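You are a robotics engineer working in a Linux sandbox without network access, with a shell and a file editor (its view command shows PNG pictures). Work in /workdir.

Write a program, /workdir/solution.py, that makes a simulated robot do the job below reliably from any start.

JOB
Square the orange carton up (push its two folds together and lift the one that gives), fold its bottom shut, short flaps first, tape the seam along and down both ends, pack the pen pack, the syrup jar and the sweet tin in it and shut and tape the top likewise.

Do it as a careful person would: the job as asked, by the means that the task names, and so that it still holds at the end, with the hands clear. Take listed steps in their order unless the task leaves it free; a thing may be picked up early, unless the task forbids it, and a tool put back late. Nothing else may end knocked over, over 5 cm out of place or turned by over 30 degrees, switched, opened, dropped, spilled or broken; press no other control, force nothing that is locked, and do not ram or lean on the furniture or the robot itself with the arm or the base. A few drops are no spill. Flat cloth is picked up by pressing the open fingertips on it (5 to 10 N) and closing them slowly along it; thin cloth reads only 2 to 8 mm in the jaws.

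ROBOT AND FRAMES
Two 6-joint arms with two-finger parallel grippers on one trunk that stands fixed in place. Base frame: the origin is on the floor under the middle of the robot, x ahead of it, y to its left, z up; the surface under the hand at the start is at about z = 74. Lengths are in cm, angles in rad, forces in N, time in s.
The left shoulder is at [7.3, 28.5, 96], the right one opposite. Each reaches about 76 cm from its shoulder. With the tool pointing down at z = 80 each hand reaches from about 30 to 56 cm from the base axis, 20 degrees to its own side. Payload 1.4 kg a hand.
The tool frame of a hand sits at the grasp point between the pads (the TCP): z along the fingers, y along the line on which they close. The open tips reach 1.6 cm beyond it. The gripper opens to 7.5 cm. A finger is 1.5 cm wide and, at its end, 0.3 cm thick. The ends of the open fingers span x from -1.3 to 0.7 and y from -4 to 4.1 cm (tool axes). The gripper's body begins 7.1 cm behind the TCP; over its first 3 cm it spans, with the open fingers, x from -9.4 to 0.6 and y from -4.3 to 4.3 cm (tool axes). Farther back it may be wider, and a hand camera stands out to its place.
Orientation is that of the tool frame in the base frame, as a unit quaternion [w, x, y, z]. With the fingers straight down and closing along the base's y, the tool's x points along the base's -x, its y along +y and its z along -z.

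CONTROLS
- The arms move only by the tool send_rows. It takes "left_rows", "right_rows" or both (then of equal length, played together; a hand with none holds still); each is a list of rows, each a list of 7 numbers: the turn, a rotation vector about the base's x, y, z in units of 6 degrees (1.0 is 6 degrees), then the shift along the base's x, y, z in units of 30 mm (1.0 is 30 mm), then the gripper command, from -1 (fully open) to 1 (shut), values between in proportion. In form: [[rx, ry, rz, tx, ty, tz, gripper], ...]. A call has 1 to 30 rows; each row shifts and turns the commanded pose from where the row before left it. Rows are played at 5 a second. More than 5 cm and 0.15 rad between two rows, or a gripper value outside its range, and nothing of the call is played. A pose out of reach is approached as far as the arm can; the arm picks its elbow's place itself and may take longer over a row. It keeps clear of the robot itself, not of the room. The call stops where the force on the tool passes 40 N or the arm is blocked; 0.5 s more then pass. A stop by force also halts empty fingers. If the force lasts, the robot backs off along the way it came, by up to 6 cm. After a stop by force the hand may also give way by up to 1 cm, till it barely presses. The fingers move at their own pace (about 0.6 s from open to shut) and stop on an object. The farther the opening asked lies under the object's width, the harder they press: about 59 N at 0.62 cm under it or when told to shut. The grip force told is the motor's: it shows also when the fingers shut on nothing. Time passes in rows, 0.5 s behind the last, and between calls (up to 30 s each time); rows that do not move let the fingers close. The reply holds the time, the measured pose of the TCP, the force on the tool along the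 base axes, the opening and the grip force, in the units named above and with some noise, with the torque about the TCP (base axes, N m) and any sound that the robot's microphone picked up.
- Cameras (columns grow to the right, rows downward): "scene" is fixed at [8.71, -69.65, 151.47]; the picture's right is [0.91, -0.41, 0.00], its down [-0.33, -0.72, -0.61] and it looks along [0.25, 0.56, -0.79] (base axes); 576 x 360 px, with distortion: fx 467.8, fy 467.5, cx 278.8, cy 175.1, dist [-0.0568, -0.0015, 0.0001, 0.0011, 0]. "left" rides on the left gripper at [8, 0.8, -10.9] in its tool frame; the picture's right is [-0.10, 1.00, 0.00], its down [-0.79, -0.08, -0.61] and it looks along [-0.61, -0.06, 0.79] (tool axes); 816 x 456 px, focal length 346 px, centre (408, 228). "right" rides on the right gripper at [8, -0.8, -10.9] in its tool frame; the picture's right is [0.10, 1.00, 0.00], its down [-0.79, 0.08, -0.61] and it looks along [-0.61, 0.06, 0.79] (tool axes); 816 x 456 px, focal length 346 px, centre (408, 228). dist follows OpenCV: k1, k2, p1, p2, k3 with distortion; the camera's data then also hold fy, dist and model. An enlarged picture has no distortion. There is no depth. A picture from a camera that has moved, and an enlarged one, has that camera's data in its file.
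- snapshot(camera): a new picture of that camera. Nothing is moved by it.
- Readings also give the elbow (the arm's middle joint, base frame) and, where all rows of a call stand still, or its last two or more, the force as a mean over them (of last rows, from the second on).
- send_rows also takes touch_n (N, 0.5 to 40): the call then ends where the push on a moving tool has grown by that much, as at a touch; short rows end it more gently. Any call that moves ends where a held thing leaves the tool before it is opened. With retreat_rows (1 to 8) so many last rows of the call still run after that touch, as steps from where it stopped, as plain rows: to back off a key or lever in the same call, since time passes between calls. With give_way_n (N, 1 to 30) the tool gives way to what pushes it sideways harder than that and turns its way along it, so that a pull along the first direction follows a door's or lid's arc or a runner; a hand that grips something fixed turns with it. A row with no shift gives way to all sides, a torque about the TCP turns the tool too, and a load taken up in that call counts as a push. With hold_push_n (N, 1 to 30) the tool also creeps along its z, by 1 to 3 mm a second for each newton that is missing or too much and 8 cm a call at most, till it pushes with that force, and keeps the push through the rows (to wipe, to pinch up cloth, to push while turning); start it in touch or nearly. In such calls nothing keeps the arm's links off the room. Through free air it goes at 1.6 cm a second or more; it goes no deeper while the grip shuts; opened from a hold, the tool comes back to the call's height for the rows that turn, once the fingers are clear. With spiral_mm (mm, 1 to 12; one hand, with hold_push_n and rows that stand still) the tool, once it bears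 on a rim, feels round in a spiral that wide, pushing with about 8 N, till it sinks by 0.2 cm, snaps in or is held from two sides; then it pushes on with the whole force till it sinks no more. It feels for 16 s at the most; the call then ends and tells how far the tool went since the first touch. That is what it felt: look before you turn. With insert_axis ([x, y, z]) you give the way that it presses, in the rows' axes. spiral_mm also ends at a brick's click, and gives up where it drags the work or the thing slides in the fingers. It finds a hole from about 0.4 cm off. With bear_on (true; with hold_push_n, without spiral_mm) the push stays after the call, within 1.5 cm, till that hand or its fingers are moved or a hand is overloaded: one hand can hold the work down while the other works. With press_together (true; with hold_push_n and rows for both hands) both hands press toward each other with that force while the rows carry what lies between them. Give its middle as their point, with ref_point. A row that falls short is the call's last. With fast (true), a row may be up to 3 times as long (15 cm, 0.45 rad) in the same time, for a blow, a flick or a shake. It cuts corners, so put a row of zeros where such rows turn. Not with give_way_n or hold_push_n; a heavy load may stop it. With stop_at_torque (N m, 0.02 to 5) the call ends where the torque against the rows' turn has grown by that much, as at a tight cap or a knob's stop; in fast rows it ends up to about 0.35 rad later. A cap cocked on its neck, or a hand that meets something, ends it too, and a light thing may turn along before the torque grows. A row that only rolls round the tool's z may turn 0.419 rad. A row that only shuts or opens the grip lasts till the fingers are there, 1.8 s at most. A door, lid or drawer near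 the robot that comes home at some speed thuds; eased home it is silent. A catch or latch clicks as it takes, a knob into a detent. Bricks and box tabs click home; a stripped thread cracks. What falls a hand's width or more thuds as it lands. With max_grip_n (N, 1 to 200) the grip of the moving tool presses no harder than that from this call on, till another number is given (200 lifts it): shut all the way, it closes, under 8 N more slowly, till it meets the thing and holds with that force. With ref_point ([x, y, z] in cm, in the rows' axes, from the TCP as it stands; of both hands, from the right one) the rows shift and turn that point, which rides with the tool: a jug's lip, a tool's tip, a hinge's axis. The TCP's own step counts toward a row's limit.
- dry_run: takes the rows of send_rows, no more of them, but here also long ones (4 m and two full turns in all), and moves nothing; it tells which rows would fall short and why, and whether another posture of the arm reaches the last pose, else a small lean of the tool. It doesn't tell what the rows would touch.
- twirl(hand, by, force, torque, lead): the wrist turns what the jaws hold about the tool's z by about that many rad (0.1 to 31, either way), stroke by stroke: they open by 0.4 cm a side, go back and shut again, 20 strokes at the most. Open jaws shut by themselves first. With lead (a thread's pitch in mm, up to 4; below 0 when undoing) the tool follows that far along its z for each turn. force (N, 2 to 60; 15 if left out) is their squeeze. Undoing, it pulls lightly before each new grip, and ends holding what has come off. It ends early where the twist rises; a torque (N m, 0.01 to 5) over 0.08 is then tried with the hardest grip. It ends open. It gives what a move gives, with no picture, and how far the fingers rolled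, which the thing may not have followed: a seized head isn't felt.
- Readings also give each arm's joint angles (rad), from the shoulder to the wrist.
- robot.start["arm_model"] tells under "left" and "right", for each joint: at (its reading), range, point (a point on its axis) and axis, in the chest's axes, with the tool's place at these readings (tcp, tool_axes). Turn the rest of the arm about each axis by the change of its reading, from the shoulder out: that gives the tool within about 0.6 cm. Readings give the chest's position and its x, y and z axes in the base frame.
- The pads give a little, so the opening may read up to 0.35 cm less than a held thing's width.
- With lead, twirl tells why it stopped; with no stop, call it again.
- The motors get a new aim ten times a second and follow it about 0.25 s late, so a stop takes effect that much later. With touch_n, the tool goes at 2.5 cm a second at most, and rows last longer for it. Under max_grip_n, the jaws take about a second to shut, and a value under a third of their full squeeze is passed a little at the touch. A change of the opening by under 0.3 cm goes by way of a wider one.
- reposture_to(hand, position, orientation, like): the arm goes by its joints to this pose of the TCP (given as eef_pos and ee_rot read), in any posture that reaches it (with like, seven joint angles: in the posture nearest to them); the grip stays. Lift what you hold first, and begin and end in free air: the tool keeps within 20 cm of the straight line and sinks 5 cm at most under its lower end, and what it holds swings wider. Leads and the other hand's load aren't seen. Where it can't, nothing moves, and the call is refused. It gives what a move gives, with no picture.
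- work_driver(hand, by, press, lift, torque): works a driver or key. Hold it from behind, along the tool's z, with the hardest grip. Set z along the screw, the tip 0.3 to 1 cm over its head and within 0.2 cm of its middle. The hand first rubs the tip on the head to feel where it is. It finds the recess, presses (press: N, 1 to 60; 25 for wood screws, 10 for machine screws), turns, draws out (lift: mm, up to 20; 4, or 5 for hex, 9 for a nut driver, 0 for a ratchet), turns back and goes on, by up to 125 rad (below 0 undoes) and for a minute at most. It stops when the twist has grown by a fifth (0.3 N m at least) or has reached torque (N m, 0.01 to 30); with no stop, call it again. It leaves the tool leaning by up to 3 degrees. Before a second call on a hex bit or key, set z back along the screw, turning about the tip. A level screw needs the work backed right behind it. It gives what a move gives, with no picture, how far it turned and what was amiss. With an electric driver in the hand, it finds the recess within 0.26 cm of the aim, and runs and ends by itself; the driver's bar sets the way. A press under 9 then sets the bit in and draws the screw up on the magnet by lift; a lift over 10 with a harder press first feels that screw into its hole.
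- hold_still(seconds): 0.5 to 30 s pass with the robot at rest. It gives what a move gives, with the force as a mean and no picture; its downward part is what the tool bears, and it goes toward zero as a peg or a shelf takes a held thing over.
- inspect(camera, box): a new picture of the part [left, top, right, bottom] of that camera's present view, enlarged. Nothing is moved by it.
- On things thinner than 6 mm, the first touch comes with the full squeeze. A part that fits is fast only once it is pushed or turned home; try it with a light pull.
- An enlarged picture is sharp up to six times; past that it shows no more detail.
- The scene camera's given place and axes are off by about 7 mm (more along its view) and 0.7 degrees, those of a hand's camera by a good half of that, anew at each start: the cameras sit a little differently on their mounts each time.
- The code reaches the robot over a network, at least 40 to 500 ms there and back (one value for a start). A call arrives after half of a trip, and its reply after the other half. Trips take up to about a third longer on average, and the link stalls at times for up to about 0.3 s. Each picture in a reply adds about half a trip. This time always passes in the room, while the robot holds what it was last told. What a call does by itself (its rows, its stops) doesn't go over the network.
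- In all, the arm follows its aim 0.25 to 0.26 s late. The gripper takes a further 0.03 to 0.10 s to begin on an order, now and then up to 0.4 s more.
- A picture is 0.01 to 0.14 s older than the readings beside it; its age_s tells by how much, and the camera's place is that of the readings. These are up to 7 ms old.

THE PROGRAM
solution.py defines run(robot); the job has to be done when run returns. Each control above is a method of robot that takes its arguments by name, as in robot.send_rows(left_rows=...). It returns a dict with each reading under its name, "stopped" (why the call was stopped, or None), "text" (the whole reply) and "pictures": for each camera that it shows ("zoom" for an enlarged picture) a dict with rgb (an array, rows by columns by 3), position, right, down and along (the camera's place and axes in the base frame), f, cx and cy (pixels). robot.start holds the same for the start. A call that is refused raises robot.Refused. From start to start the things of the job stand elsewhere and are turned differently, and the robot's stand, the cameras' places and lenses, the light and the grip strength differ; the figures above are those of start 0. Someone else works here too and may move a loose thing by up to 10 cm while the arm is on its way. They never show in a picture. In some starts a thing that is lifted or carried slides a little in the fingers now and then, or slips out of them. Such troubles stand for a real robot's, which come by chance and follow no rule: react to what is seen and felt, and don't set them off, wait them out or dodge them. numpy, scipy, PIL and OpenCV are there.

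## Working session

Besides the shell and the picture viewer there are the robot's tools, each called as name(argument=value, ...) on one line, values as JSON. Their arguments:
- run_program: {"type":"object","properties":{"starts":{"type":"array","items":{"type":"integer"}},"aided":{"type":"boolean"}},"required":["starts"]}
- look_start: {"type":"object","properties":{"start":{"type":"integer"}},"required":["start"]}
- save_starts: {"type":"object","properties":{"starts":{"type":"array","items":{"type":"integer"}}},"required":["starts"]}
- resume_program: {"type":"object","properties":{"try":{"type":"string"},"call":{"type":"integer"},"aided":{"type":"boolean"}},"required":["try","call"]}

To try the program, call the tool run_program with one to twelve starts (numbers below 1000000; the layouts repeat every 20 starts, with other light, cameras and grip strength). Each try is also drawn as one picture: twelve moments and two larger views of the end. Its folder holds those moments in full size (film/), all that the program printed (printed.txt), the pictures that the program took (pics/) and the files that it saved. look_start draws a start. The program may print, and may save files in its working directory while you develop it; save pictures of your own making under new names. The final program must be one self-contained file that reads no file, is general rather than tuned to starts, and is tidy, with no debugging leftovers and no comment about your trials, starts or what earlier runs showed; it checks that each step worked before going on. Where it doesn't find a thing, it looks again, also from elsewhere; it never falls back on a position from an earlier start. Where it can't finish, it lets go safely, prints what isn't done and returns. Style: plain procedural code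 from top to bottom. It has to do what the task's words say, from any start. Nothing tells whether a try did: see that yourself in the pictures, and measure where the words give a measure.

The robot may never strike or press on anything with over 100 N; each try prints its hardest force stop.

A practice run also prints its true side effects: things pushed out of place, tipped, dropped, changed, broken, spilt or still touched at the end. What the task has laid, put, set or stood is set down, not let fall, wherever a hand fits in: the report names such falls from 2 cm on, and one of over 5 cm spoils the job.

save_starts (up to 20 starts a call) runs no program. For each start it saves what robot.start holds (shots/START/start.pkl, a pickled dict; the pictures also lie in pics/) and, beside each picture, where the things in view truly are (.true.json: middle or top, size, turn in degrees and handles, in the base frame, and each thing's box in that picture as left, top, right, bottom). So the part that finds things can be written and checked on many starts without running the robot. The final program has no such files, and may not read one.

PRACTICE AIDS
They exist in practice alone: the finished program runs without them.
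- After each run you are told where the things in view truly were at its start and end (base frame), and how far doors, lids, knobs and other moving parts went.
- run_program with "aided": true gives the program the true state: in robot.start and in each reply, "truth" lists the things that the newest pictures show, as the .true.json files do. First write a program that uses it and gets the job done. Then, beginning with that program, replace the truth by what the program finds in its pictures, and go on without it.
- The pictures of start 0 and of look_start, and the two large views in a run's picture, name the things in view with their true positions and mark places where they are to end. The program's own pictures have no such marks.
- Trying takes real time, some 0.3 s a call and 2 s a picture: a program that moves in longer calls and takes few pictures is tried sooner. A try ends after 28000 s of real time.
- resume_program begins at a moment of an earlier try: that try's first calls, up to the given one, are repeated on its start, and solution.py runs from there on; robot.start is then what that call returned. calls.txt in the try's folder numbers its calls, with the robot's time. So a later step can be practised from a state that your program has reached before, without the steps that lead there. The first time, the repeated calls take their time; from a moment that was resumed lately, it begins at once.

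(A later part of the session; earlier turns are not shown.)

View /workdir/v/a.png

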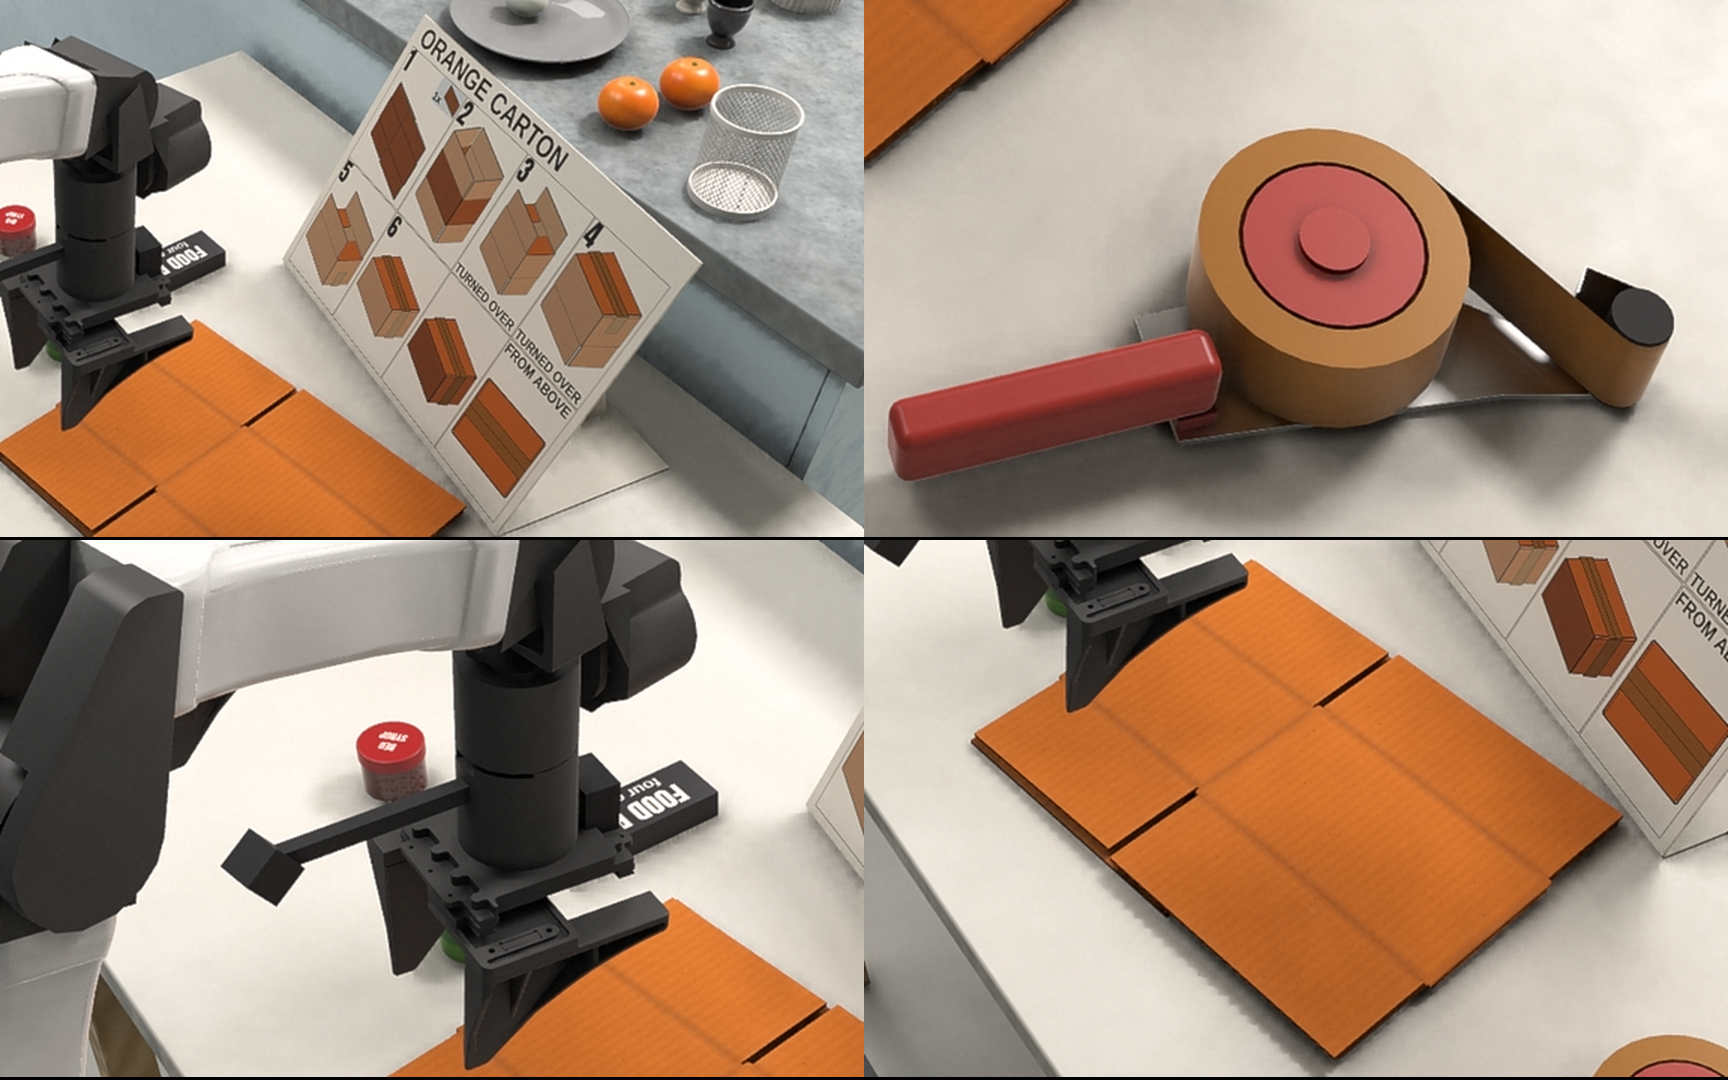

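View /workdir/runs/003_start5/film.png

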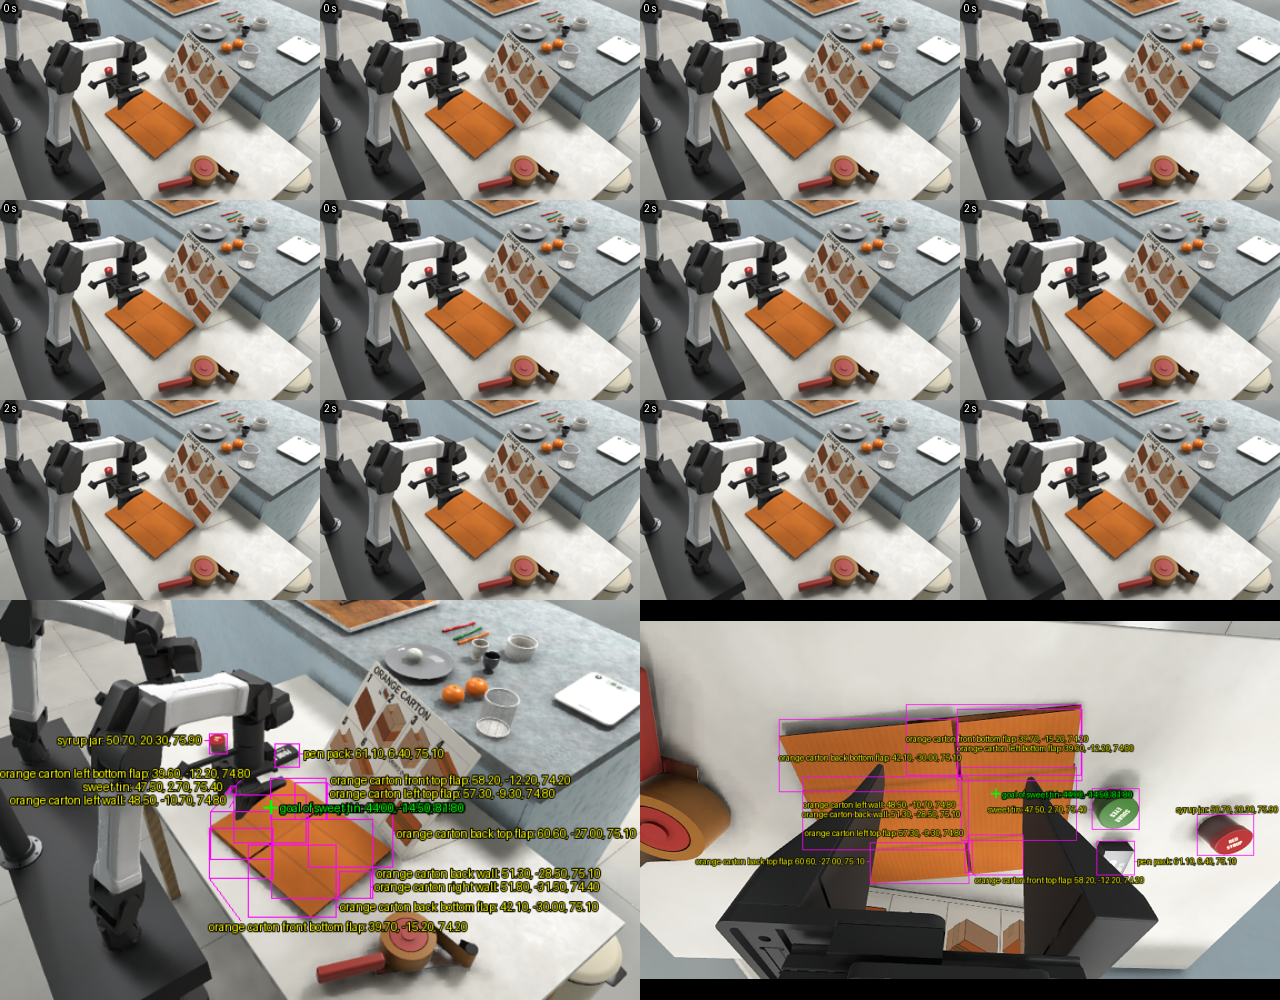

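```bash
cd /workdir; cat > dev/kin0.py <<'E'
import pickle,numpy as np
from scipy.spatial.transform import Rotation as Ro
np.set_printoptions(precision=3,suppress=True,linewidth=150)
for s in (0,7):
  d=pickle.load(open(f'shots/{s}/start.pkl','rb'))
  for h in ('left','right'):
    m=d['arm_model'][h]
    at=np.array(m['at']);P=np.array(m['point']);A=np.array(m['axis'])
    q=np.array([0,0,0,np.pi/2,0,np.pi/2,0])
    R=np.eye(3);t=np.zeros(3)
    for i in range(7):
        if i==2: continue
        print(h,i,R@P[i]+t,R@A[i])
        Ri=Ro.from_rotvec(A[i]/np.linalg.norm(A[i])*(q[i]-at[i])).as_matrix()
        t=t+R@(P[i]-Ri@P[i]);R=R@Ri
    print(R@m['tcp']+t);print(R@np.array(m['tool_axes']).T)
E
python3 dev/kin0.py
cat > solution.py <<'E'
import time
def run(robot):
    def show(r,t0):
        print(round(time.time()-t0,2),{k:v for k,v in r.items() if k not in('text','pictures','truth') and 'left' not in k and 'chest' not in k}, list(r.get('pictures',{}).keys()), type(r.get('pictures')), len(r.get('truth',[])))
    for rows in ([[0,0,0,0,0,0,-1]]*2,[[0,0,0,0,0,0,-1]]*2,[[0,0,0,0,-1,0,-1]]*10,[[0,0,0,0,0,0,-1]]*2,[[0,0,0,0,0,0,-1]]*2,[[0,0,0,1,0,-.5,-1]]*4,[[0,0,0,0,0,0,-1]]*30,[[0,0,0,0,0,0,1]]*2):
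        t0=time.time();r=robot.send_rows(right_rows=rows);show(r,t0)
    print(r['text'])
    t0=time.time();r=robot.hold_still(seconds=1);show(r,t0)
    t0=time.time();r=robot.snapshot(camera='right');show(r,t0)
    t0=time.time();r=robot.dry_run(right_rows=[[0,0,0,10,0,0,-1]]);show(r,t0);print(r['text'])
E
```

```text
left 0 [ 6.   30.   -4.09] [ 0.  0. -1.]
left 1 [ 8.004 30.001  0.   ] [0. 1. 0.]
left 3 [ 7.997 29.995 26.398] [0. 1. 0.]
left 4 [32.501 30.    32.399] [0. 1. 0.]
left 5 [39.905 29.999 36.349] [0. 0. 1.]
left 6 [43.432 30.002 32.397] [-1.  0.  0.]
[56.529 29.993 27.992]
[[-0.  0.  1.]
 [ 0.  1. -0.]
 [-1.  0. -0.]]
right 0 [  6.   -30.    -4.09] [0. 0. 1.]
right 1 [  7.996 -30.     -0.   ] [-0.  1.  0.]
right 3 [  8.003 -29.994  26.4  ] [-0.  1. -0.]
right 4 [ 32.494 -29.997  32.402] [-0.  1. -0.]
right 5 [ 39.898 -29.994  36.358] [-0. -0. -1.]
right 6 [ 43.424 -29.997  32.407] [ 1.  0. -0.]
[ 56.524 -29.99   28.006]
[[ 0. -0.  1.]
 [ 0.  1.  0.]
 [-1.  0. -0.]]
left 0 [ 6.   30.   -4.09] [ 0.  0. -1.]
left 1 [ 8.001 29.997  0.   ] [-0.  1.  0.]
left 3 [ 8.001 30.001 26.398] [-0.  1.  0.]
left 4 [32.498 30.001 32.396] [-0.  1.  0.]
left 5 [39.899 29.995 36.351] [ 0. -0.  1.]
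left 6 [43.428 30.002 32.396] [-1. -0.  0.]
[56.53  30.004 27.999]
[[-0. -0.  1.]
 [ 0.  1.  0.]
 [-1.  0. -0.]]
right 0 [  6.   -30.    -4.09] [0. 0. 1.]
right 1 [  8.004 -29.996  -0.   ] [-0.  1.  0.]
right 3 [  8.002 -29.999  26.404] [-0.  1. -0.]
right 4 [ 32.501 -29.993  32.403] [-0.  1.  0.]
right 5 [ 39.898 -30.003  36.357] [ 0.  0. -1.]
right 6 [ 43.431 -29.995  32.406] [1. 0. 0.]
[ 56.533 -29.995  28.003]
[[ 0. -0.  1.]
 [-0.  1.  0.]
 [-1. -0.  0.]]
```

run_program(starts=[5], aided=true)

```text
start 5: the program ran to its end; ended at 21 s after 11 calls; force stops 0; side effects: none; picture: runs/004_start5/film.png
truly, at the start (base frame, cm): orange carton middle [48.9, -13.7, 74.2], turned -81.0 degrees; pen pack middle [61.1, 6.4, 75.1], turned -178.0 degrees; orange carton inside top [44.0, -14.5, 81.8], turned -81.0 degrees; syrup jar middle [50.7, 20.3, 75.9], turned 130.0 degrees; sweet tin middle [47.5, 2.7, 75.4], turned -25.0 degrees; orange carton front bottom flap middle [39.7, -15.2, 74.2], turned to 0.0 degrees (shut 90.0, open 0.0); orange carton left bottom flap middle [39.6, -12.2, 74.8], turned to 0.0 degrees (shut 90.0, open 0.0); orange carton back bottom flap middle [42.1, -30.0, 75.1], turned to 0.0 degrees (shut 90.0, open 0.0); orange carton left wall middle [48.5, -10.7, 74.8], turned to 2.0 degrees (shut 90.0, open 0.0); orange carton back wall middle [51.3, -28.5, 75.1], turned to 178.0 degrees (shut 90.0, open 0.0); orange carton right wall middle [51.8, -31.5, 74.4], turned to 2.0 degrees (shut 90.0, open 0.0); orange carton left top flap middle [57.3, -9.3, 74.8], turned to 0.0 degrees (shut 90.0, open 0.0); orange carton front top flap middle [58.2, -12.2, 74.2], turned to 0.0 degrees (shut 90.0, open 0.0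); orange carton back top flap middle [60.6, -27.0, 75.1], turned to 0.0 degrees (shut 90.0, open 0.0); red tape gun middle [47.9, -56.4, 76.9], turned -21.0 degrees
truly, at the end (base frame, cm): orange carton middle [48.9, -13.7, 74.2], turned -81.0 degrees; pen pack middle [61.1, 6.4, 75.1], turned -178.0 degrees; orange carton inside top [44.0, -14.5, 81.8], turned -81.0 degrees; syrup jar middle [50.7, 20.3, 75.9], turned 130.0 degrees; sweet tin middle [47.5, 2.7, 75.4], turned -25.0 degrees; red tape gun middle [47.9, -56.4, 76.9], turned -21.0 degrees; orange carton right bottom flap middle [42.9, -32.9, 74.4], turned to -0.0 degrees (shut 90.0, open 0.0); orange carton right wall middle [51.8, -31.5, 74.4], turned to 2.0 degrees (shut 90.0, open 0.0); orange carton back bottom flap middle [42.1, -30.0, 75.1], turned to 0.0 degrees (shut 90.0, open 0.0); orange carton back wall middle [51.3, -28.5, 75.1], turned to 178.0 degrees (shut 90.0, open 0.0); orange carton right top flap middle [60.7, -30.0, 74.4], turned to -0.0 degrees (shut 90.0, open 0.0); orange carton back top flap middle [60.6, -27.0, 75.1], turned to 0.0 degrees (shut 90.0, open 0.0); orange carton left bottom flap middle [39.6, -12.2, 74.8], turned to 0.0 degrees (shut 90.0, open 0.0); orange carton left wall middle [48.5, -10.7, 74.8], turned to 2.0 degrees (shut 90.0, open 0.0); orange carton front bottom flap middle [39.7, -15.2, 74.2], turned to 0.0 degrees (shut 90.0, open 0.0); orange carton left top flap middle [57.3, -9.3, 74.8], turned to 0.0 degrees (shut 90.0, open 0.0)
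truly, parts that move: orange carton front bottom flap turns from 90 (shut) to 0 (open) degrees: 0 at the start, 0 to 0 on the way, 0 at the end; orange carton left bottom flap turns from 90 (shut) to 0 (open) degrees: 0 at the start, 0 to 0 on the way, 0 at the end; orange carton back bottom flap turns from 90 (shut) to 0 (open) degrees: 0 at the start, 0 to 0 on the way, 0 at the end; orange carton left wall turns from 90 (shut) to 0 (open) degrees: 2 at the start, 2 to 2 on the way, 2 at the end; orange carton back wall turns from 90 (shut) to 0 (open) degrees: 178 at the start, 178 to 178 on the way, 178 at the end; orange carton right wall turns from 90 (shut) to 0 (open) degrees: 2 at the start, 2 to 2 on the way, 2 at the end; orange carton left top flap turns from 90 (shut) to 0 (open) degrees: 0 at the start, 0 to 0 on the way, 0 at the end; orange carton front top flap turns from 90 (shut) to 0 (open) degrees: 0 at the start, 0 to 0 on the way, 0 at the end
, -2.57], 'right_ft_torque': [-0.1, -0.08, 0.01], 'right_finger_gap': 7.49, 'right_gripper_force': 0.0, 'right_joint angles': [-0.417, 0.949, 0.0, 0.789, 1.396, 1.567, -0.419], 'right_elbow': [27.51, -39.52, 111.4], "right joints allow a turn about the tool's z of": [2.443, -1.571]} [] <class 'dict'> 16
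1.62 {'stopped': None, 'time_s': 18.3, 'right_eef_pos': [46.59, -49.8, 89.11], 'right_ee_rot': [0.01, 0.001, 1.0, 0.001], 'right_ft_force': [2.5, -0.3, 0.2], 'right_mean force': [-1.51, 0.67, -0.79], 'right_ft_torque': [-0.02, -0.06, 0.0], 'right_finger_gap': 0.0, 'right_gripper_force': 41.0, 'right_joint angles': [-0.417, 0.96, 0.0, 0.77, 1.396, 1.56, -0.417], 'right_elbow': [27.61, -39.6, 111.2], "right joints allow a turn about the tool's z of": [2.443, -1.571]} [] <class 'dict'> 16
time_s: 18.3
left_eef_pos: [31.66, 10.46, 95.17]
left_ee_rot: [-0.004, 0.0, 1.0, 0.006]
left_ft_force: [-0.4, 0.3, -0.6]
left_mean force: [0.0, 0.15, 0.27]
left_ft_torque: [-0.03, -0.02, 0.03]
left_finger_gap: 7.49
left_gripper_force: 0.1
left_joint angles: [0.579, 0.347, 0.0, 1.531, 1.278, 1.578, 0.579]
left_elbow: [15.2, 23.99, 120.81]
right_eef_pos: [46.59, -49.8, 89.11]
right_ee_rot: [0.01, 0.001, 1.0, 0.001]
right_ft_force: [2.5, -0.3, 0.2]
right_mean force: [-1.51, 0.67, -0.79]
right_ft_torque: [-0.02, -0.06, 0.0]
right_finger_gap: 0.0
right_gripper_force: 41.0
right_joint angles: [-0.417, 0.96, 0.0, 0.77, 1.396, 1.56, -0.417]
right_elbow: [27.61, -39.6, 111.2]
right joints allow a turn about the tool's z of: [2.443, -1.571]
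chest position: [0.0, 0.0, 96.0]
chest axes: [[1.0, 0.0, 0.0], [0.0, 1.0, 0.0], [0.0, 0.0, 1.0]]
1.14 {'stopped': None, 'time_s': 20.2, 'right_eef_pos': [46.59, -49.8, 89.1], 'right_ee_rot': [0.01, 0.001, 1.0, 0.002], 'right_ft_force': [1.3, -0.7, 0.3], 'right_mean force': [2.69, -1.25, 0.43], 'right_ft_torque': [-0.04, -0.03, 0.0], 'right_finger_gap': 0.0, 'right_gripper_force': 41.6, 'right_joint angles': [-0.417, 0.96, 0.0, 0.77, 1.396, 1.56, -0.417], 'right_elbow': [27.61, -39.6, 111.2]} [] <class 'dict'> 16
1.14 {'stopped': None, 'taken': ''} ['right'] <class 'dict'> 16
0.52 {'stopped': None, 'right hand would fall short': 'row 1 (row 1: joint 4 at its end (1 is at the shoulder); short by 28.2 cm and 0.0 rad; no clear posture reaches the last pose from here)'} [] <class 'dict'> 16
right hand would fall short: row 1 (row 1: joint 4 at its end (1 is at the shoulder); short by 28.2 cm and 0.0 rad; no clear posture reaches the last pose from here)
```

```bash
cd /workdir; d=$(ls -d runs/* | tail -1); cat $d/printed.txt; ls $d/pics; cat $d/calls.txt
```

```text
0.79 {'stopped': None, 'time_s': 1.1, 'right_eef_pos': [34.39, -19.58, 95.18], 'right_ee_rot': [0.003, 0.0, 1.0, 0.004], 'right_ft_force': [0.4, -0.7, -0.6], 'right_mean force': [-0.1, -0.22, -0.03], 'right_ft_torque': [0.0, 0.01, -0.01], 'right_finger_gap': 7.49, 'right_gripper_force': 0.0, 'right_joint angles': [0.305, 0.271, 0.0, 1.627, 1.234, 1.566, 0.305], 'right_elbow': [14.71, -27.31, 121.38], "right joints allow a turn about the tool's z of": [1.745, -2.443]} [] <class 'dict'> 15
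0.85 {'stopped': None, 'time_s': 2.5, 'right_eef_pos': [34.39, -19.58, 95.18], 'right_ee_rot': [0.003, 0.0, 1.0, 0.004], 'right_ft_force': [-0.2, 0.5, 0.5], 'right_mean force': [-0.14, -0.23, 0.06], 'right_ft_torque': [0.03, -0.02, -0.01], 'right_finger_gap': 7.49, 'right_gripper_force': 0.1, 'right_joint angles': [0.305, 0.271, 0.0, 1.627, 1.234, 1.566, 0.305], 'right_elbow': [14.71, -27.31, 121.38], "right joints allow a turn about the tool's z of": [1.745, -2.443]} [] <class 'dict'> 15
1.99 {'stopped': None, 'time_s': 5.4, 'right_eef_pos': [34.29, -49.56, 95.21], 'right_ee_rot': [0.003, 0.0, 1.0, -0.001], 'right_ft_force': [-6.5, 4.0, -3.0], 'right_ft_torque': [-0.05, -0.03, -0.08], 'right_finger_gap': 7.49, 'right_gripper_force': 0.1, 'right_joint angles': [-0.539, 0.419, 0.0, 1.424, 1.292, 1.569, -0.541], 'right_elbow': [16.92, -36.6, 120.1], "right joints allow a turn about the tool's z of": [2.618, -1.396]} [] <class 'dict'> 15
1.41 {'stopped': None, 'time_s': 6.7, 'right_eef_pos': [34.3, -49.58, 95.22], 'right_ee_rot': [0.003, 0.0, 1.0, -0.001], 'right_ft_force': [-2.7, 2.1, -2.2], 'right_mean force': [-2.47, 1.91, -1.21], 'right_ft_torque': [-0.08, 0.02, -0.04], 'right_finger_gap': 7.49, 'right_gripper_force': 0.1, 'right_joint angles': [-0.541, 0.419, 0.0, 1.424, 1.292, 1.569, -0.539], 'right_elbow': [16.92, -36.6, 120.1], "right joints allow a turn about the tool's z of": [2.618, -1.396]} [] <class 'dict'> 15
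0.8 {'stopped': None, 'time_s': 8.0, 'right_eef_pos': [34.3, -49.59, 95.23], 'right_ee_rot': [0.003, 0.0, 1.0, -0.001], 'right_ft_force': [-3.2, 1.1, -1.4], 'right_mean force': [-2.43, 1.83, -1.25], 'right_ft_torque': [-0.1, -0.02, -0.06], 'right_finger_gap': 7.49, 'right_gripper_force': 0.1, 'right_joint angles': [-0.541, 0.419, 0.0, 1.424, 1.292, 1.569, -0.539], 'right_elbow': [16.92, -36.6, 120.1], "right joints allow a turn about the tool's z of": [2.618, -1.396]} [] <class 'dict'> 15
1.05 {'stopped': None, 'time_s': 9.7, 'right_eef_pos': [46.39, -49.81, 89.17], 'right_ee_rot': [0.008, 0.0, 1.0, -0.002], 'right_ft_force': [-11.1, 4.8, -2.8], 'right_ft_torque': [-0.04, -0.04, 0.04], 'right_finger_gap': 7.49, 'right_gripper_force': 0.1, 'right_joint angles': [-0.417, 0.948, 0.0, 0.791, 1.388, 1.567, -0.419], 'right_elbow': [27.39, -39.5, 111.41], "right joints allow a turn about the tool's z of": [2.443, -1.571]} [] <class 'dict'> 16
3.88 {'stopped': None, 'time_s': 16.6, 'right_eef_pos': [46.23, -49.73, 89.11], 'right_ee_rot': [0.004, -0.001, 1.0, 0.001], 'right_ft_force': [-6.9, 3.1, -1.6], 'right_mean force': [-8.55, 3.35, -2.57], 'right_ft_torque': [-0.1, -0.08, 0.01], 'right_finger_gap': 7.49, 'right_gripper_force': 0.0, 'right_joint angles': [-0.417, 0.949, 0.0, 0.789, 1.396, 1.567, -0.419], 'right_elbow': [27.51, -39.52, 111.4], "right joints allow a turn about the tool's z of": [2.443, -1.571]} [] <class 'dict'> 16
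1.62 {'stopped': None, 'time_s': 18.3, 'right_eef_pos': [46.59, -49.8, 89.11], 'right_ee_rot': [0.01, 0.001, 1.0, 0.001], 'right_ft_force': [2.5, -0.3, 0.2], 'right_mean force': [-1.51, 0.67, -0.79], 'right_ft_torque': [-0.02, -0.06, 0.0], 'right_finger_gap': 0.0, 'right_gripper_force': 41.0, 'right_joint angles': [-0.417, 0.96, 0.0, 0.77, 1.396, 1.56, -0.417], 'right_elbow': [27.61, -39.6, 111.2], "right joints allow a turn about the tool's z of": [2.443, -1.571]} [] <class 'dict'> 16
time_s: 18.3
left_eef_pos: [31.66, 10.46, 95.17]
left_ee_rot: [-0.004, 0.0, 1.0, 0.006]
left_ft_force: [-0.4, 0.3, -0.6]
left_mean force: [0.0, 0.15, 0.27]
left_ft_torque: [-0.03, -0.02, 0.03]
left_finger_gap: 7.49
left_gripper_force: 0.1
left_joint angles: [0.579, 0.347, 0.0, 1.531, 1.278, 1.578, 0.579]
left_elbow: [15.2, 23.99, 120.81]
right_eef_pos: [46.59, -49.8, 89.11]
right_ee_rot: [0.01, 0.001, 1.0, 0.001]
right_ft_force: [2.5, -0.3, 0.2]
right_mean force: [-1.51, 0.67, -0.79]
right_ft_torque: [-0.02, -0.06, 0.0]
right_finger_gap: 0.0
right_gripper_force: 41.0
right_joint angles: [-0.417, 0.96, 0.0, 0.77, 1.396, 1.56, -0.417]
right_elbow: [27.61, -39.6, 111.2]
right joints allow a turn about the tool's z of: [2.443, -1.571]
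chest position: [0.0, 0.0, 96.0]
chest axes: [[1.0, 0.0, 0.0], [0.0, 1.0, 0.0], [0.0, 0.0, 1.0]]
1.14 {'stopped': None, 'time_s': 20.2, 'right_eef_pos': [46.59, -49.8, 89.1], 'right_ee_rot': [0.01, 0.001, 1.0, 0.002], 'right_ft_force': [1.3, -0.7, 0.3], 'right_mean force': [2.69, -1.25, 0.43], 'right_ft_torque': [-0.04, -0.03, 0.0], 'right_finger_gap': 0.0, 'right_gripper_force': 41.6, 'right_joint angles': [-0.417, 0.96, 0.0, 0.77, 1.396, 1.56, -0.417], 'right_elbow': [27.61, -39.6, 111.2]} [] <class 'dict'> 16
1.14 {'stopped': None, 'taken': ''} ['right'] <class 'dict'> 16
0.52 {'stopped': None, 'right hand would fall short': 'row 1 (row 1: joint 4 at its end (1 is at the shoulder); short by 28.2 cm and 0.0 rad; no clear posture reaches the last pose from here)'} [] <class 'dict'> 16
right hand would fall short: row 1 (row 1: joint 4 at its end (1 is at the shoulder); short by 28.2 cm and 0.0 rad; no clear posture reaches the last pose from here)
000_left.json
000_left.png
000_right.json
000_right.png
000_scene.json
000_scene.png
012_right.json
012_right.png
1 1.1 s send_rows
2 2.5 s send_rows
3 5.4 s send_rows
4 6.7 s send_rows
5 8.0 s send_rows
6 9.7 s send_rows
7 16.6 s send_rows
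8 18.3 s send_rows
9 20.2 s hold_still
10 20.6 s snapshot
11 21.2 s dry_run
```

```bash
cd /workdir; cat > dev/camerr.py <<'E'
import json,pickle,numpy as np
from scipy.spatial.transform import Rotation as Ro
from scipy.optimize import least_squares
np.set_printoptions(precision=2,suppress=True,linewidth=150)
def corners(t,yaw):
    n=t['name'];c=np.array(t['centre'])
    u=np.array([np.cos(yaw),np.sin(yaw),0]);v=np.array([-np.sin(yaw),np.cos(yaw),0]);z=np.array([0,0,1.])
    if n=='orange carton back wall': s=(21,11.1,.3)
    elif n=='orange carton left wall': s=(15,10.4,.3)
    elif 'back' in n and 'flap' in n: s=(20.4,7.5,.3)
    elif 'left' in n and 'flap' in n: s=(14.2,7.5,.3)
    elif n=='pen pack':
        y=np.radians(t['yaw']);u=np.array([np.cos(y),np.sin(y),0]);v=np.array([-np.sin(y),np.cos(y),0]);s=t['size']
    else: return None
    return np.array([c+a*u*s[0]/2+b*v*s[1]/2+d*z*s[2]/2 for a in(-1,1) for b in(-1,1) for d in(-1,1)])
for s in range(20):
    d=pickle.load(open(f'shots/{s}/start.pkl','rb'))
    for c in ['scene','right']:
        T=json.load(open(f'shots/{s}/pics/000_{c}.true.json'))['things'];p=d['pictures'][c]
        yaw=np.radians([t for t in T if t['name']=='orange carton inside'][0]['yaw'])
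        H,W=p['rgb'].shape[:2]
        R0=np.array([p['right'],p['down'],p['along']])
        def res(x):
            R=Ro.from_rotvec(np.radians(x[:3])).as_matrix()@R0;o=[]
            for t in T:
                C=corners(t,yaw) if 'box' in t else None
                if C is None: continue
                q=(C-p['position']-x[3:])@R.T;q=q[:,:2]/q[:,2:]
                if 'dist' in p: r2=(q**2).sum(1,keepdims=True);q=q*(1+p['dist'][0]*r2+p['dist'][1]*r2**2)
                q=q*p['f']+[p['cx'],p['cy']]
                b=np.r_[q.min(0),q.max(0)];B=np.array(t['box'])
                if B[0]>0 and B[1]>0 and B[2]<W and B[3]<H: o+=list(b-B)
            return np.r_[o,x[3:]/1.0,x[:3]/4]
        r=least_squares(res,np.zeros(6),loss='soft_l1')
        print(s,c,r.x,len(r.fun)-6,np.median(abs(r.fun)).round(2),np.median(abs(res(np.zeros(6)))).round(1),p['f'],p['cx'],p['cy'],p.get('dist','')[:2])
E
python3 dev/camerr.py
```

```text
0 scene [-1.42  0.11 -0.57 -1.02 -0.18 -0.81] 28 0.4 6.0 467.8 278.8 175.1 [-0.06 -0.  ]
0 right [-1.55  1.47 -3.68  0.35  0.01  0.52] 16 0.38 4.3 346.4 408.0 228.0 
1 scene [-0.36  0.46  0.39 -0.87 -0.94 -0.19] 24 0.35 1.5 467.8 278.8 175.1 [-0.06 -0.  ]
1 right [ 5.73 -1.1   0.87 -1.37  0.44 -1.36] 16 0.45 14.1 346.4 408.0 228.0 
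2 scene [ 0.06  0.02 -0.22 -0.04 -0.88  0.01] 28 0.3 2.1 467.8 278.8 175.1 [-0.06 -0.  ]
2 right [ 3.95 -2.01 -0.21 -0.71  0.41 -1.24] 20 0.71 15.2 346.4 408.0 228.0 
3 scene [-0.56  0.08  0.23 -0.12 -0.51  1.64] 28 0.57 2.9 467.8 278.8 175.1 [-0.06 -0.  ]
3 right [ 2.92 -2.03 -0.72 -0.9  -0.56  0.64] 16 0.67 11.2 346.4 408.0 228.0 
4 scene [-0.37  0.06  0.01 -0.94 -1.85 -0.03] 28 0.3 3.1 463.7 278.8 175.1 [-0.06 -0.  ]
4 right [-0.76 -0.7  -2.27  0.05 -0.71 -0.26] 28 0.24 2.1 346.4 408.0 228.0 
5 scene [-0.74 -0.83  0.48  0.52 -0.22 -0.7 ] 28 0.48 5.3 467.8 278.8 175.1 [-0.06 -0.  ]
5 right [-4.34  1.16 -1.6   0.62  0.13  0.16] 28 0.91 13.4 346.4 408.0 228.0 
6 scene [-0.69  0.06 -0.33  0.78  0.5  -0.71] 28 0.37 1.8 467.8 278.8 175.1 [-0.06 -0.  ]
6 right [ 1.66 -0.68 -0.25 -0.46 -0.6   0.37] 24 0.55 2.1 346.4 408.0 228.0 
7 scene [-1.16 -0.18 -1.07 -0.78 -0.03 -1.04] 28 0.45 2.2 467.8 278.8 175.1 [-0.06 -0.  ]
7 right [-0.99  1.21 -1.81  0.03  0.49  0.34] 16 0.61 2.8 346.4 408.0 228.0 
8 scene [-0.16 -0.17 -0.08  0.18  0.03 -1.29] 28 0.41 2.2 467.8 278.8 175.1 [-0.06 -0.  ]
8 right [ 3.17 -4.16  2.5  -0.16 -0.71 -0.57] 16 0.68 12.0 346.4 408.0 228.0 
9 scene [-1.15  0.61  0.82  0.45  0.59 -0.09] 28 0.29 4.4 467.8 278.8 175.1 [-0.06 -0.  ]
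9 right [ 1.41  1.37 -4.04 -1.11  1.01 -0.74] 28 1.01 5.0 346.4 408.0 228.0 
10 scene [-0.96 -0.71  0.71 -0.69 -1.3   0.63] 28 0.55 4.9 467.8 278.8 175.1 [-0.06 -0.  ]
10 right [ 4.36 -0.68 -0.93 -0.36  0.09  0.58] 16 0.47 8.3 346.4 408.0 228.0 
11 scene [-0.42  0.33  0.14  0.25 -0.35 -0.08] 28 0.32 1.0 459.7 278.8 175.1 [-0.06 -0.  ]
11 right [-4.08  1.99 -2.48  0.8   0.05  0.9 ] 28 0.58 11.7 346.4 408.0 228.0 
12 scene [-0.55  0.35 -0.6   0.2   0.03 -0.14] 28 0.38 3.5 467.8 278.8 175.1 [-0.06 -0.  ]
12 right [-1.43  0.5   0.36  0.67 -0.59  0.08] 20 0.42 4.9 346.4 408.0 228.0 
13 scene [ 0.05 -0.68  0.05  0.04  1.22 -1.26] 28 0.41 1.9 467.8 278.8 175.1 [-0.06 -0.  ]
13 right [ 1.85  0.66 -2.06  0.29  0.09 -0.53] 4 0.24 0.0 346.4 408.0 228.0 
14 scene [ 0.68  0.85 -0.62  1.09 -0.02 -0.5 ] 28 0.53 3.5 467.8 278.8 175.1 [-0.06 -0.  ]
14 right [ 0.18  1.83  1.28 -0.22  0.36 -0.09] 20 0.41 2.2 346.4 408.0 228.0 
15 scene [ 0.05 -0.06  0.05 -0.47 -0.86  0.74] 28 0.47 1.4 467.8 278.8 175.1 [-0.06 -0.  ]
15 right [ 0.43 -0.95 -0.79  0.01 -0.26  0.44] 20 0.53 4.7 346.4 408.0 228.0 
16 scene [ 0.27  0.55  0.04  0.01 -0.19  0.16] 28 0.35 2.9 467.8 278.8 175.1 [-0.06 -0.  ]
16 right [ 1.44  2.99  1.04  0.23 -0.25 -0.62] 20 0.78 12.3 346.4 408.0 228.0 
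17 scene [-0.7  -0.04 -0.04 -0.09 -0.34 -0.14] 28 0.33 0.9 467.8 278.8 175.1 [-0.06 -0.  ]
17 right [ 3.93 -2.36  0.4  -0.36 -0.41 -0.37] 16 0.39 14.4 346.4 408.0 228.0 
18 scene [-0.37  0.57 -0.91  0.27 -0.69 -0.36] 28 0.43 1.4 467.8 278.8 175.1 [-0.06 -0.  ]
18 right [-0.99  1.55  0.16  0.51  0.14  0.42] 20 0.63 2.6 346.4 408.0 228.0 
19 scene [-0.58  0.23 -0.46 -0.36 -0.26 -0.26] 28 0.3 2.4 449.0 278.8 175.1 [-0.06 -0.  ]
19 right [-0.46  1.41  2.01 -0.25  0.22  1.01] 20 0.65 6.1 346.4 408.0 228.0 
```

```bash
cd /workdir; cat > dev/kin.py <<'E'
import numpy as np
from scipy.spatial.transform import Rotation

TABLE = 74.0
X, Y, Z = np.eye(3)
BASE = {"left": np.array([6.0, 30.0, 96.0]), "right": np.array([6.0, -30.0, 96.0])}
LOW = np.array([-2.58, -1.536, 0.035, -1.536, 0.035, -2.059])
HIGH = np.array([2.58, 2.059, 3.054, 1.536, 3.107, 2.059])
UPPER, FORE, BEND = 26.4, np.hypot(24.5, 6.0), np.arctan2(6.0, 24.5)


def vec(*a):
    return np.array(a, float)


def unit(v):
    return np.asarray(v, float) / np.linalg.norm(v)


def turn(axis, degrees):
    return Rotation.from_rotvec(unit(axis) * np.radians(degrees)).as_matrix()


def rotvec(R):
    return Rotation.from_matrix(R).as_rotvec()


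def rotmat(v):
    return Rotation.from_rotvec(v).as_matrix()


def rot_y(a):
    return np.array([[np.cos(a), 0, np.sin(a)], [0, 1, 0], [-np.sin(a), 0, np.cos(a)]])


def rot_z(a):
    return np.array([[np.cos(a), -np.sin(a), 0], [np.sin(a), np.cos(a), 0], [0, 0, 1]])


def rot_x(a):
    return np.array([[1, 0, 0], [0, np.cos(a), -np.sin(a)], [0, np.sin(a), np.cos(a)]])


def aim(z, y):
    """Tool axes with the fingers along z that close along y."""
    z = unit(z)
    y = unit(y - z * (z @ y))
    return np.column_stack([np.cross(y, z), y, z])


def fk(hand, q):
    R0 = rot_z(q[0])
    R3 = R0 @ rot_y(q[1] + q[2] + q[3])
    p = BASE[hand] + R0 @ (2 * X + rot_y(q[1]) @ Z * UPPER + rot_y(q[1] + q[2] - BEND) @ Z * FORE) + R3 @ Z * 7.4
    R = R3 @ rot_x(q[4] - np.pi / 2) @ rot_z(q[5])
    return p + R @ vec(4.4, 0, 16.63), R


def ik(hand, p, R):
    w = p - R @ vec(4.4, 0, 16.63) - BASE[hand]
    q0 = np.arctan2(w[1], w[0])
    M = rot_z(-q0) @ R
    pitch = np.arctan2(M[0, 2], M[2, 2]) % (2 * np.pi)
    if pitch > 5.2:
        pitch -= 2 * np.pi
    q4 = np.pi / 2 - np.arcsin(np.clip(M[1, 2], -1, 1))
    q5 = np.arctan2(M[1, 0], M[1, 1])
    r, h = np.hypot(w[0], w[1]) - 2 - 7.4 * np.sin(pitch), w[2] - 7.4 * np.cos(pitch)
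    c = (r * r + h * h - UPPER ** 2 - FORE ** 2) / (2 * UPPER * FORE)
    knee = np.arccos(np.clip(c, -1, 1)) if c < 1 else -np.sqrt(2 * (c - 1))
    q1 = np.arctan2(r, h) - np.arctan2(FORE * np.sin(max(knee, 0)), UPPER + FORE * np.cos(max(knee, 0)))
    return vec(q0, q1, knee + BEND, pitch - q1 - max(knee, 0) - BEND, q4, q5)


def room(hand, p, R):
    """How far (rad) the arm is from its nearest joint limit or from full stretch."""
    q = ik(hand, p, R)
    return min((q - LOW).min(), (HIGH - q).min(), q[2] - BEND - 0.15)


def joints(hand, reply):
    q = np.delete(np.array(reply[hand + "_joint angles"], float), 2)
    if hand == "left":
        q = vec(-q[0], q[1], q[2], q[3], np.pi - q[4], -q[5])
    return q


def read_pose(hand, reply):
    w, x, y, z = reply[hand + "_ee_rot"]
    return np.array(reply[hand + "_eef_pos"], float), Rotation.from_quat([x, y, z, w]).as_matrix()
E
cat > dev/t.py <<'E'
from kin import *
import pickle
np.set_printoptions(precision=3,suppress=True,linewidth=150)
d=pickle.load(open('../shots/0/start.pkl','rb'))
for h in('left','right'):
    q=joints(h,d);p,R=read_pose(h,d);print(q,ik(h,p,R),fk(h,q)[0],p)
q=vec(.3,.5,1.2,.3,.9,1.1);print(ik('left',*fk('left',q)))
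E
cd dev; python3 t.py
cat > xlib.py <<'E'

import time, pickle
np.set_printoptions(precision=2, suppress=True, linewidth=200)
S = {}
LOG = []
def say(*a):
    open('log.txt','a').write(' '.join(str(x) for x in a)+'\n')
def begin(robot):
    S['robot'] = robot; S['truth'] = {}
    r = robot.start
    if 'left_eef_pos' not in r: r = robot.hold_still(seconds=.5)
    note(r)
    S['cmd'] = {h: read_pose(h, r) for h in BASE}
    S['grip'] = {h: 1.0 if r[h+'_gripper_force']>5 else 1 - r[h + '_finger_gap'] / 3.75 for h in BASE}
def note(r):
    if 'left_eef_pos' in r: S['r'] = r
    S['seen']=set()
    for t in r.get('truth', []):
        n=t['name'].replace('orange carton ', '');S['truth'][n] = t;S['seen'].add(n)
    LOG.append({k:v for k,v in r.items() if k!='pictures'})
    pickle.dump(LOG,open('log.pkl','wb'))
    return r
def pose(h): return read_pose(h, S['r'])
def sync(h): S['cmd'][h]=pose(h)
def state(tag='',hands=('left','right')):
    r=S['r'];T=S['truth']
    s=f"{tag} t={r['time_s']} "
    for h in hands: s+=f"{h[0].upper()}{np.array(r[h+'_eef_pos'])} e{pose(h)[0]-S['cmd'][h][0]} F{np.array(r[h+'_ft_force']).round()} g{r[h+'_finger_gap']} "
    s+=' '.join(''.join(w[0] for w in n.split()[:2])+f"={T[n]['now']:.0f}" for n in sorted(T) if 'now' in T[n] and n in S['seen'] and abs(T[n]['now'])>.5 and n not in('left wall','back wall'))
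    if 'orange carton' in S['seen']: c=T['orange carton'];s+=f" C{c['centre']},{c['yaw']},{c['tilt']}"
    if r['stopped']: s+=' STOP '+str(r['stopped'])
    for k in r:
        if 'sound' in k or 'heard' in k: s+=f' {k}:{r[k]}'
    say(s)
def follow(paths, **kw):
    n = max(len(p) for p in paths.values())
    for i in range(0, n, 30):
        args = {}
        for h, path in paths.items():
            rows = []
            for k in range(i, min(n, i + 30)):
                p, R, g = path[min(k, len(path) - 1)]
                p0, R0 = S['cmd'][h]
                rows.append([*map(float, rotvec(R @ R0.T) / np.radians(6)), *map(float, (p - p0) / 3), float(np.clip(g,-1,1))])
                S['cmd'][h] = (p, R); S['grip'][h] = g
            args[h + '_rows'] = rows
        r = note(S['robot'].send_rows(**args, **kw))
        if r['stopped']:
            for h in paths: sync(h)
            say('STOP',r['stopped'])
            return r
    return r
def line(a, b, g, step=3, ang=.12, n=None):
    w = rotvec(b[1] @ a[1].T)
    n = n or int(max(1, np.ceil(np.linalg.norm(b[0] - a[0]) / step), np.ceil(np.linalg.norm(w) / ang)))
    return [(a[0] + (b[0] - a[0]) * k / n, rotmat(w * k / n) @ a[1], g) for k in range(1, n + 1)]
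def route(h, pts, gap=None, step=3, ang=.12):
    g = S['grip'][h] if gap is None else 1 - gap / 3.75
    a = S['cmd'][h]; out = []
    for p, R in pts:
        b = (a[0] if p is None else np.array(p, float), a[1] if R is None else R)
        out += line(a, b, g, step, ang); a = b
    m=min(room(h,p,R) for p,R,_ in out)
    if m<0: say('WARN room',h,round(m,2),ik(h,*a))
    return out
def go(h, p=None, R=None, gap=None, step=3, ang=.12, **kw):
    return follow({h: route(h, [(p, R)], gap, step, ang)}, **kw)
def by(h, d, **kw): return go(h, S['cmd'][h][0] + np.array(d, float), **kw)
def project(c, P):
    q = (np.atleast_2d(P) - c['position']) @ np.array([c['right'], c['down'], c['along']]).T
    return q[:, :2] / q[:, 2:] * c['f'] + [c['cx'], c['cy']]
def snap(cam='scene'):
    return note(S['robot'].snapshot(camera=cam))['pictures'][cam]
def zoom(p, size):
    if 'scene' not in S: S['scene'] = S['robot'].start.get('pictures',{}).get('scene') or snap()
    c = S['scene']; u, v = project(c, np.array(p, float))[0]; w = size * c['f'] / np.linalg.norm(p - c['position']) / 2
    u=np.clip(u,w*1.6,576-w*1.6);v=np.clip(v,w,360-w)
    return note(S['robot'].inspect(camera='scene', box=[int(max(0,u - w * 1.6)), int(max(0,v - w)), int(min(576,u + w * 1.6)), int(min(360,v + w))]))['pictures']['zoom']
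def down(yaw): return turn(Z, yaw) @ aim(-Z, Y)
def heading(deg): return vec(np.cos(np.radians(deg)), np.sin(np.radians(deg)), 0)
E
cat > ../mk <<'E'
#!/bin/bash
# mk: experiment from stdin -> solution.py
cd /workdir; cat dev/kin.py dev/xlib.py - > solution.py; python3 -c "import ast;ast.parse(open('solution.py').read())"
E
cat > ../sheet <<'E'
#!/usr/bin/env python3
import sys,glob,os
from PIL import Image,ImageDraw
# sheet [run-prefix|-] [cols] [from] [to] [scale] [filter]
a=sys.argv[1:]+[None]*6
d=sorted(glob.glob('/workdir/runs/*'),key=lambda s:int(os.path.basename(s).split('_')[0]))
d=d[-1] if a[0] in(None,'-') else [x for x in d if int(os.path.basename(x).split('_')[0])==int(a[0])][0]
cols=int(a[1] or 3);fs=[f for f in sorted(glob.glob(d+'/pics/*.png')) if not os.path.basename(f).startswith('000') and (a[5] or '') in os.path.basename(f)]
fs=fs[int(a[2] or 0):int(a[3] or 999)];sc=float(a[4] or 1);w,h=int(576*sc),int(360*sc)
W=Image.new('RGB',(w*cols,h*((len(fs)+cols-1)//cols)))
for k,f in enumerate(fs):
    i=Image.open(f).convert('RGB');i=i.resize((w,int(i.height*w/i.width)),Image.LANCZOS);ImageDraw.Draw(i).text((3,3),os.path.basename(f)[:-4],fill=(0,255,255));W.paste(i,(k%cols*w,k//cols*h))
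W.save('/workdir/v/a.png');print(d,len(fs))
E
cat > ../lg <<'E'
#!/bin/bash
cd /workdir; d=$(ls -d runs/* | sort -t/ -k2 -n | tail -1); [ -n "$1" ] && d=$(ls -d runs/$1_*); cat $(find $d -name log.txt); tail -n 8 $d/printed.txt; tail -1 $d/calls.txt; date
E
chmod +x ../mk ../sheet ../lg
../mk <<'E'
def run(robot):
    begin(robot)
    T=S['truth'];c=T['orange carton'];u=heading(c['yaw']);C=np.array(c['centre']);C[2]=74
    yaw=c['yaw']+90
    lf=C-u*10.5;rf=C+u*25.5
    follow({'left':route('left',[(lf-u*2+Z*8,down(yaw))],gap=0),'right':route('right',[(rf+u*2.5+Z*8,down(yaw))],gap=0)});state('above')
    for h in('left','right'):
        by(h,[0,0,-4],step=1);state('low')
        for k in range(7):
            by(h,[0,0,-.5]);state('dn',[h])
        by(h,[0,0,0]);state('stay',[h])
        by(h,[0,0,0]);state('stay',[h])
        zoom(pose(h)[0]+Z*4,16)
        for k in range(3):
            by(h,[0,0,.5]);state('up',[h])
E
```

```text
[-0.84   0.436  1.405  1.314  1.566 -0.834] [-0.838  0.437  1.404  1.315  1.566 -0.834] [27.055  1.758 95.168] [27.1   1.78 95.16]
[0.192 0.106 1.682 1.349 1.564 0.19 ] [0.192 0.107 1.682 1.349 1.565 0.19 ] [ 31.146 -24.15   98.788] [ 31.15 -24.17  98.75]
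[0.3 0.5 1.2 0.3 0.9 1.1]
```

run_program(starts=[18], aided=true)

```text
start 18: the program ran to its end; ended at 27 s after 29 calls; force stops 0; side effects: none; picture: runs/005_start18/film.png
truly, at the start (base frame, cm): orange carton middle [33.8, -3.1, 74.2], turned -76.0 degrees; pen pack middle [52.5, 2.1, 75.1], turned -57.0 degrees; orange carton inside top [29.0, -4.3, 81.8], turned -76.0 degrees; syrup jar middle [55.7, 31.8, 75.9], turned -92.0 degrees; sweet tin middle [44.6, 18.7, 75.4], turned 117.0 degrees; orange carton back wall middle [37.5, -17.7, 75.1], turned to 178.0 degrees (shut 90.0, open 0.0); orange carton back bottom flap middle [28.4, -20.0, 75.1], turned to 0.0 degrees (shut 90.0, open 0.0); orange carton front bottom flap middle [24.7, -5.4, 74.2], turned to 0.0 degrees (shut 90.0, open 0.0); orange carton left wall middle [33.1, -0.2, 74.8], turned to 2.0 degrees (shut 90.0, open 0.0); orange carton left bottom flap middle [24.3, -2.4, 74.8], turned to 0.0 degrees (shut 90.0, open 0.0); orange carton right wall middle [38.2, -20.6, 74.4], turned to 2.0 degrees (shut 90.0, open 0.0); orange carton right bottom flap middle [29.5, -22.8, 74.4], turned to -0.0 degrees (shut 90.0, open 0.0); orange carton back top flap middle [46.6, -15.4, 75.1], turned to 0.0 degrees (shut 90.0, open 0.0); orange carton front top flap middle [42.9, -0.8, 74.2], turned to 0.0 degrees (shut 90.0, open 0.0); orange carton left top flap middle [41.8, 2.0, 74.8], turned to 0.0 degrees (shut 90.0, open 0.0); orange carton right top flap middle [46.9, -18.4, 74.4], turned to -0.0 degrees (shut 90.0, open 0.0)
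truly, at the end (base frame, cm): orange carton middle [33.8, -3.1, 74.2], turned -76.0 degrees; pen pack middle [52.5, 2.1, 75.1], turned -57.0 degrees; syrup jar middle [55.7, 31.8, 75.9], turned -92.0 degrees; sweet tin middle [44.6, 18.7, 75.4], turned 117.0 degrees; orange carton left wall middle [33.1, -0.2, 74.8], turned to 2.0 degrees (shut 90.0, open 0.0); orange carton right wall middle [38.2, -20.6, 74.4], turned to 2.0 degrees (shut 90.0, open 0.0); orange carton back wall middle [37.5, -17.7, 75.1], turned to 178.0 degrees (shut 90.0, open 0.0); orange carton left top flap middle [41.8, 2.0, 74.8], turned to 0.0 degrees (shut 90.0, open 0.0); orange carton right bottom flap middle [29.5, -22.8, 74.4], turned to -0.0 degrees (shut 90.0, open 0.0); orange carton left bottom flap middle [24.3, -2.4, 74.8], turned to 0.0 degrees (shut 90.0, open 0.0); red tape gun middle [40.1, -46.3, 76.9], turned 9.0 degrees; orange carton front top flap middle [42.9, -0.8, 74.2], turned to 0.0 degrees (shut 90.0, open 0.0); orange carton back bottom flap middle [28.4, -20.0, 75.1], turned to 0.0 degrees (shut 90.0, open 0.0); orange carton back top flap middle [46.6, -15.4, 75.1], turned to 0.0 degrees (shut 90.0, open 0.0); orange carton front bottom flap middle [24.7, -5.4, 74.2], turned to 0.0 degrees (shut 90.0, open 0.0); leaflet middle [76.0, -16.7, 87.3], turned -92.0 degrees
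truly, parts that move: orange carton back wall turns from 90 (shut) to 0 (open) degrees: 178 at the start, 178 to 178 on the way, 178 at the end; orange carton back bottom flap turns from 90 (shut) to 0 (open) degrees: 0 at the start, 0 to 0 on the way, 0 at the end; orange carton front bottom flap turns from 90 (shut) to 0 (open) degrees: 0 at the start, 0 to 0 on the way, 0 at the end; orange carton left wall turns from 90 (shut) to 0 (open) degrees: 2 at the start, 2 to 2 on the way, 2 at the end; orange carton left bottom flap turns from 90 (shut) to 0 (open) degrees: 0 at the start, 0 to 0 on the way, 0 at the end; orange carton right wall turns from 90 (shut) to 0 (open) degrees: 2 at the start, 2 to 2 on the way, 2 at the end; orange carton right bottom flap turns from 90 (shut) to 0 (open) degrees: -0 at the start, -0 to -0 on the way, -0 at the end; orange carton back top flap turns from 90 (shut) to 0 (open) degrees: 0 at the start, 0 to 0 on the way, 0 at the end
```

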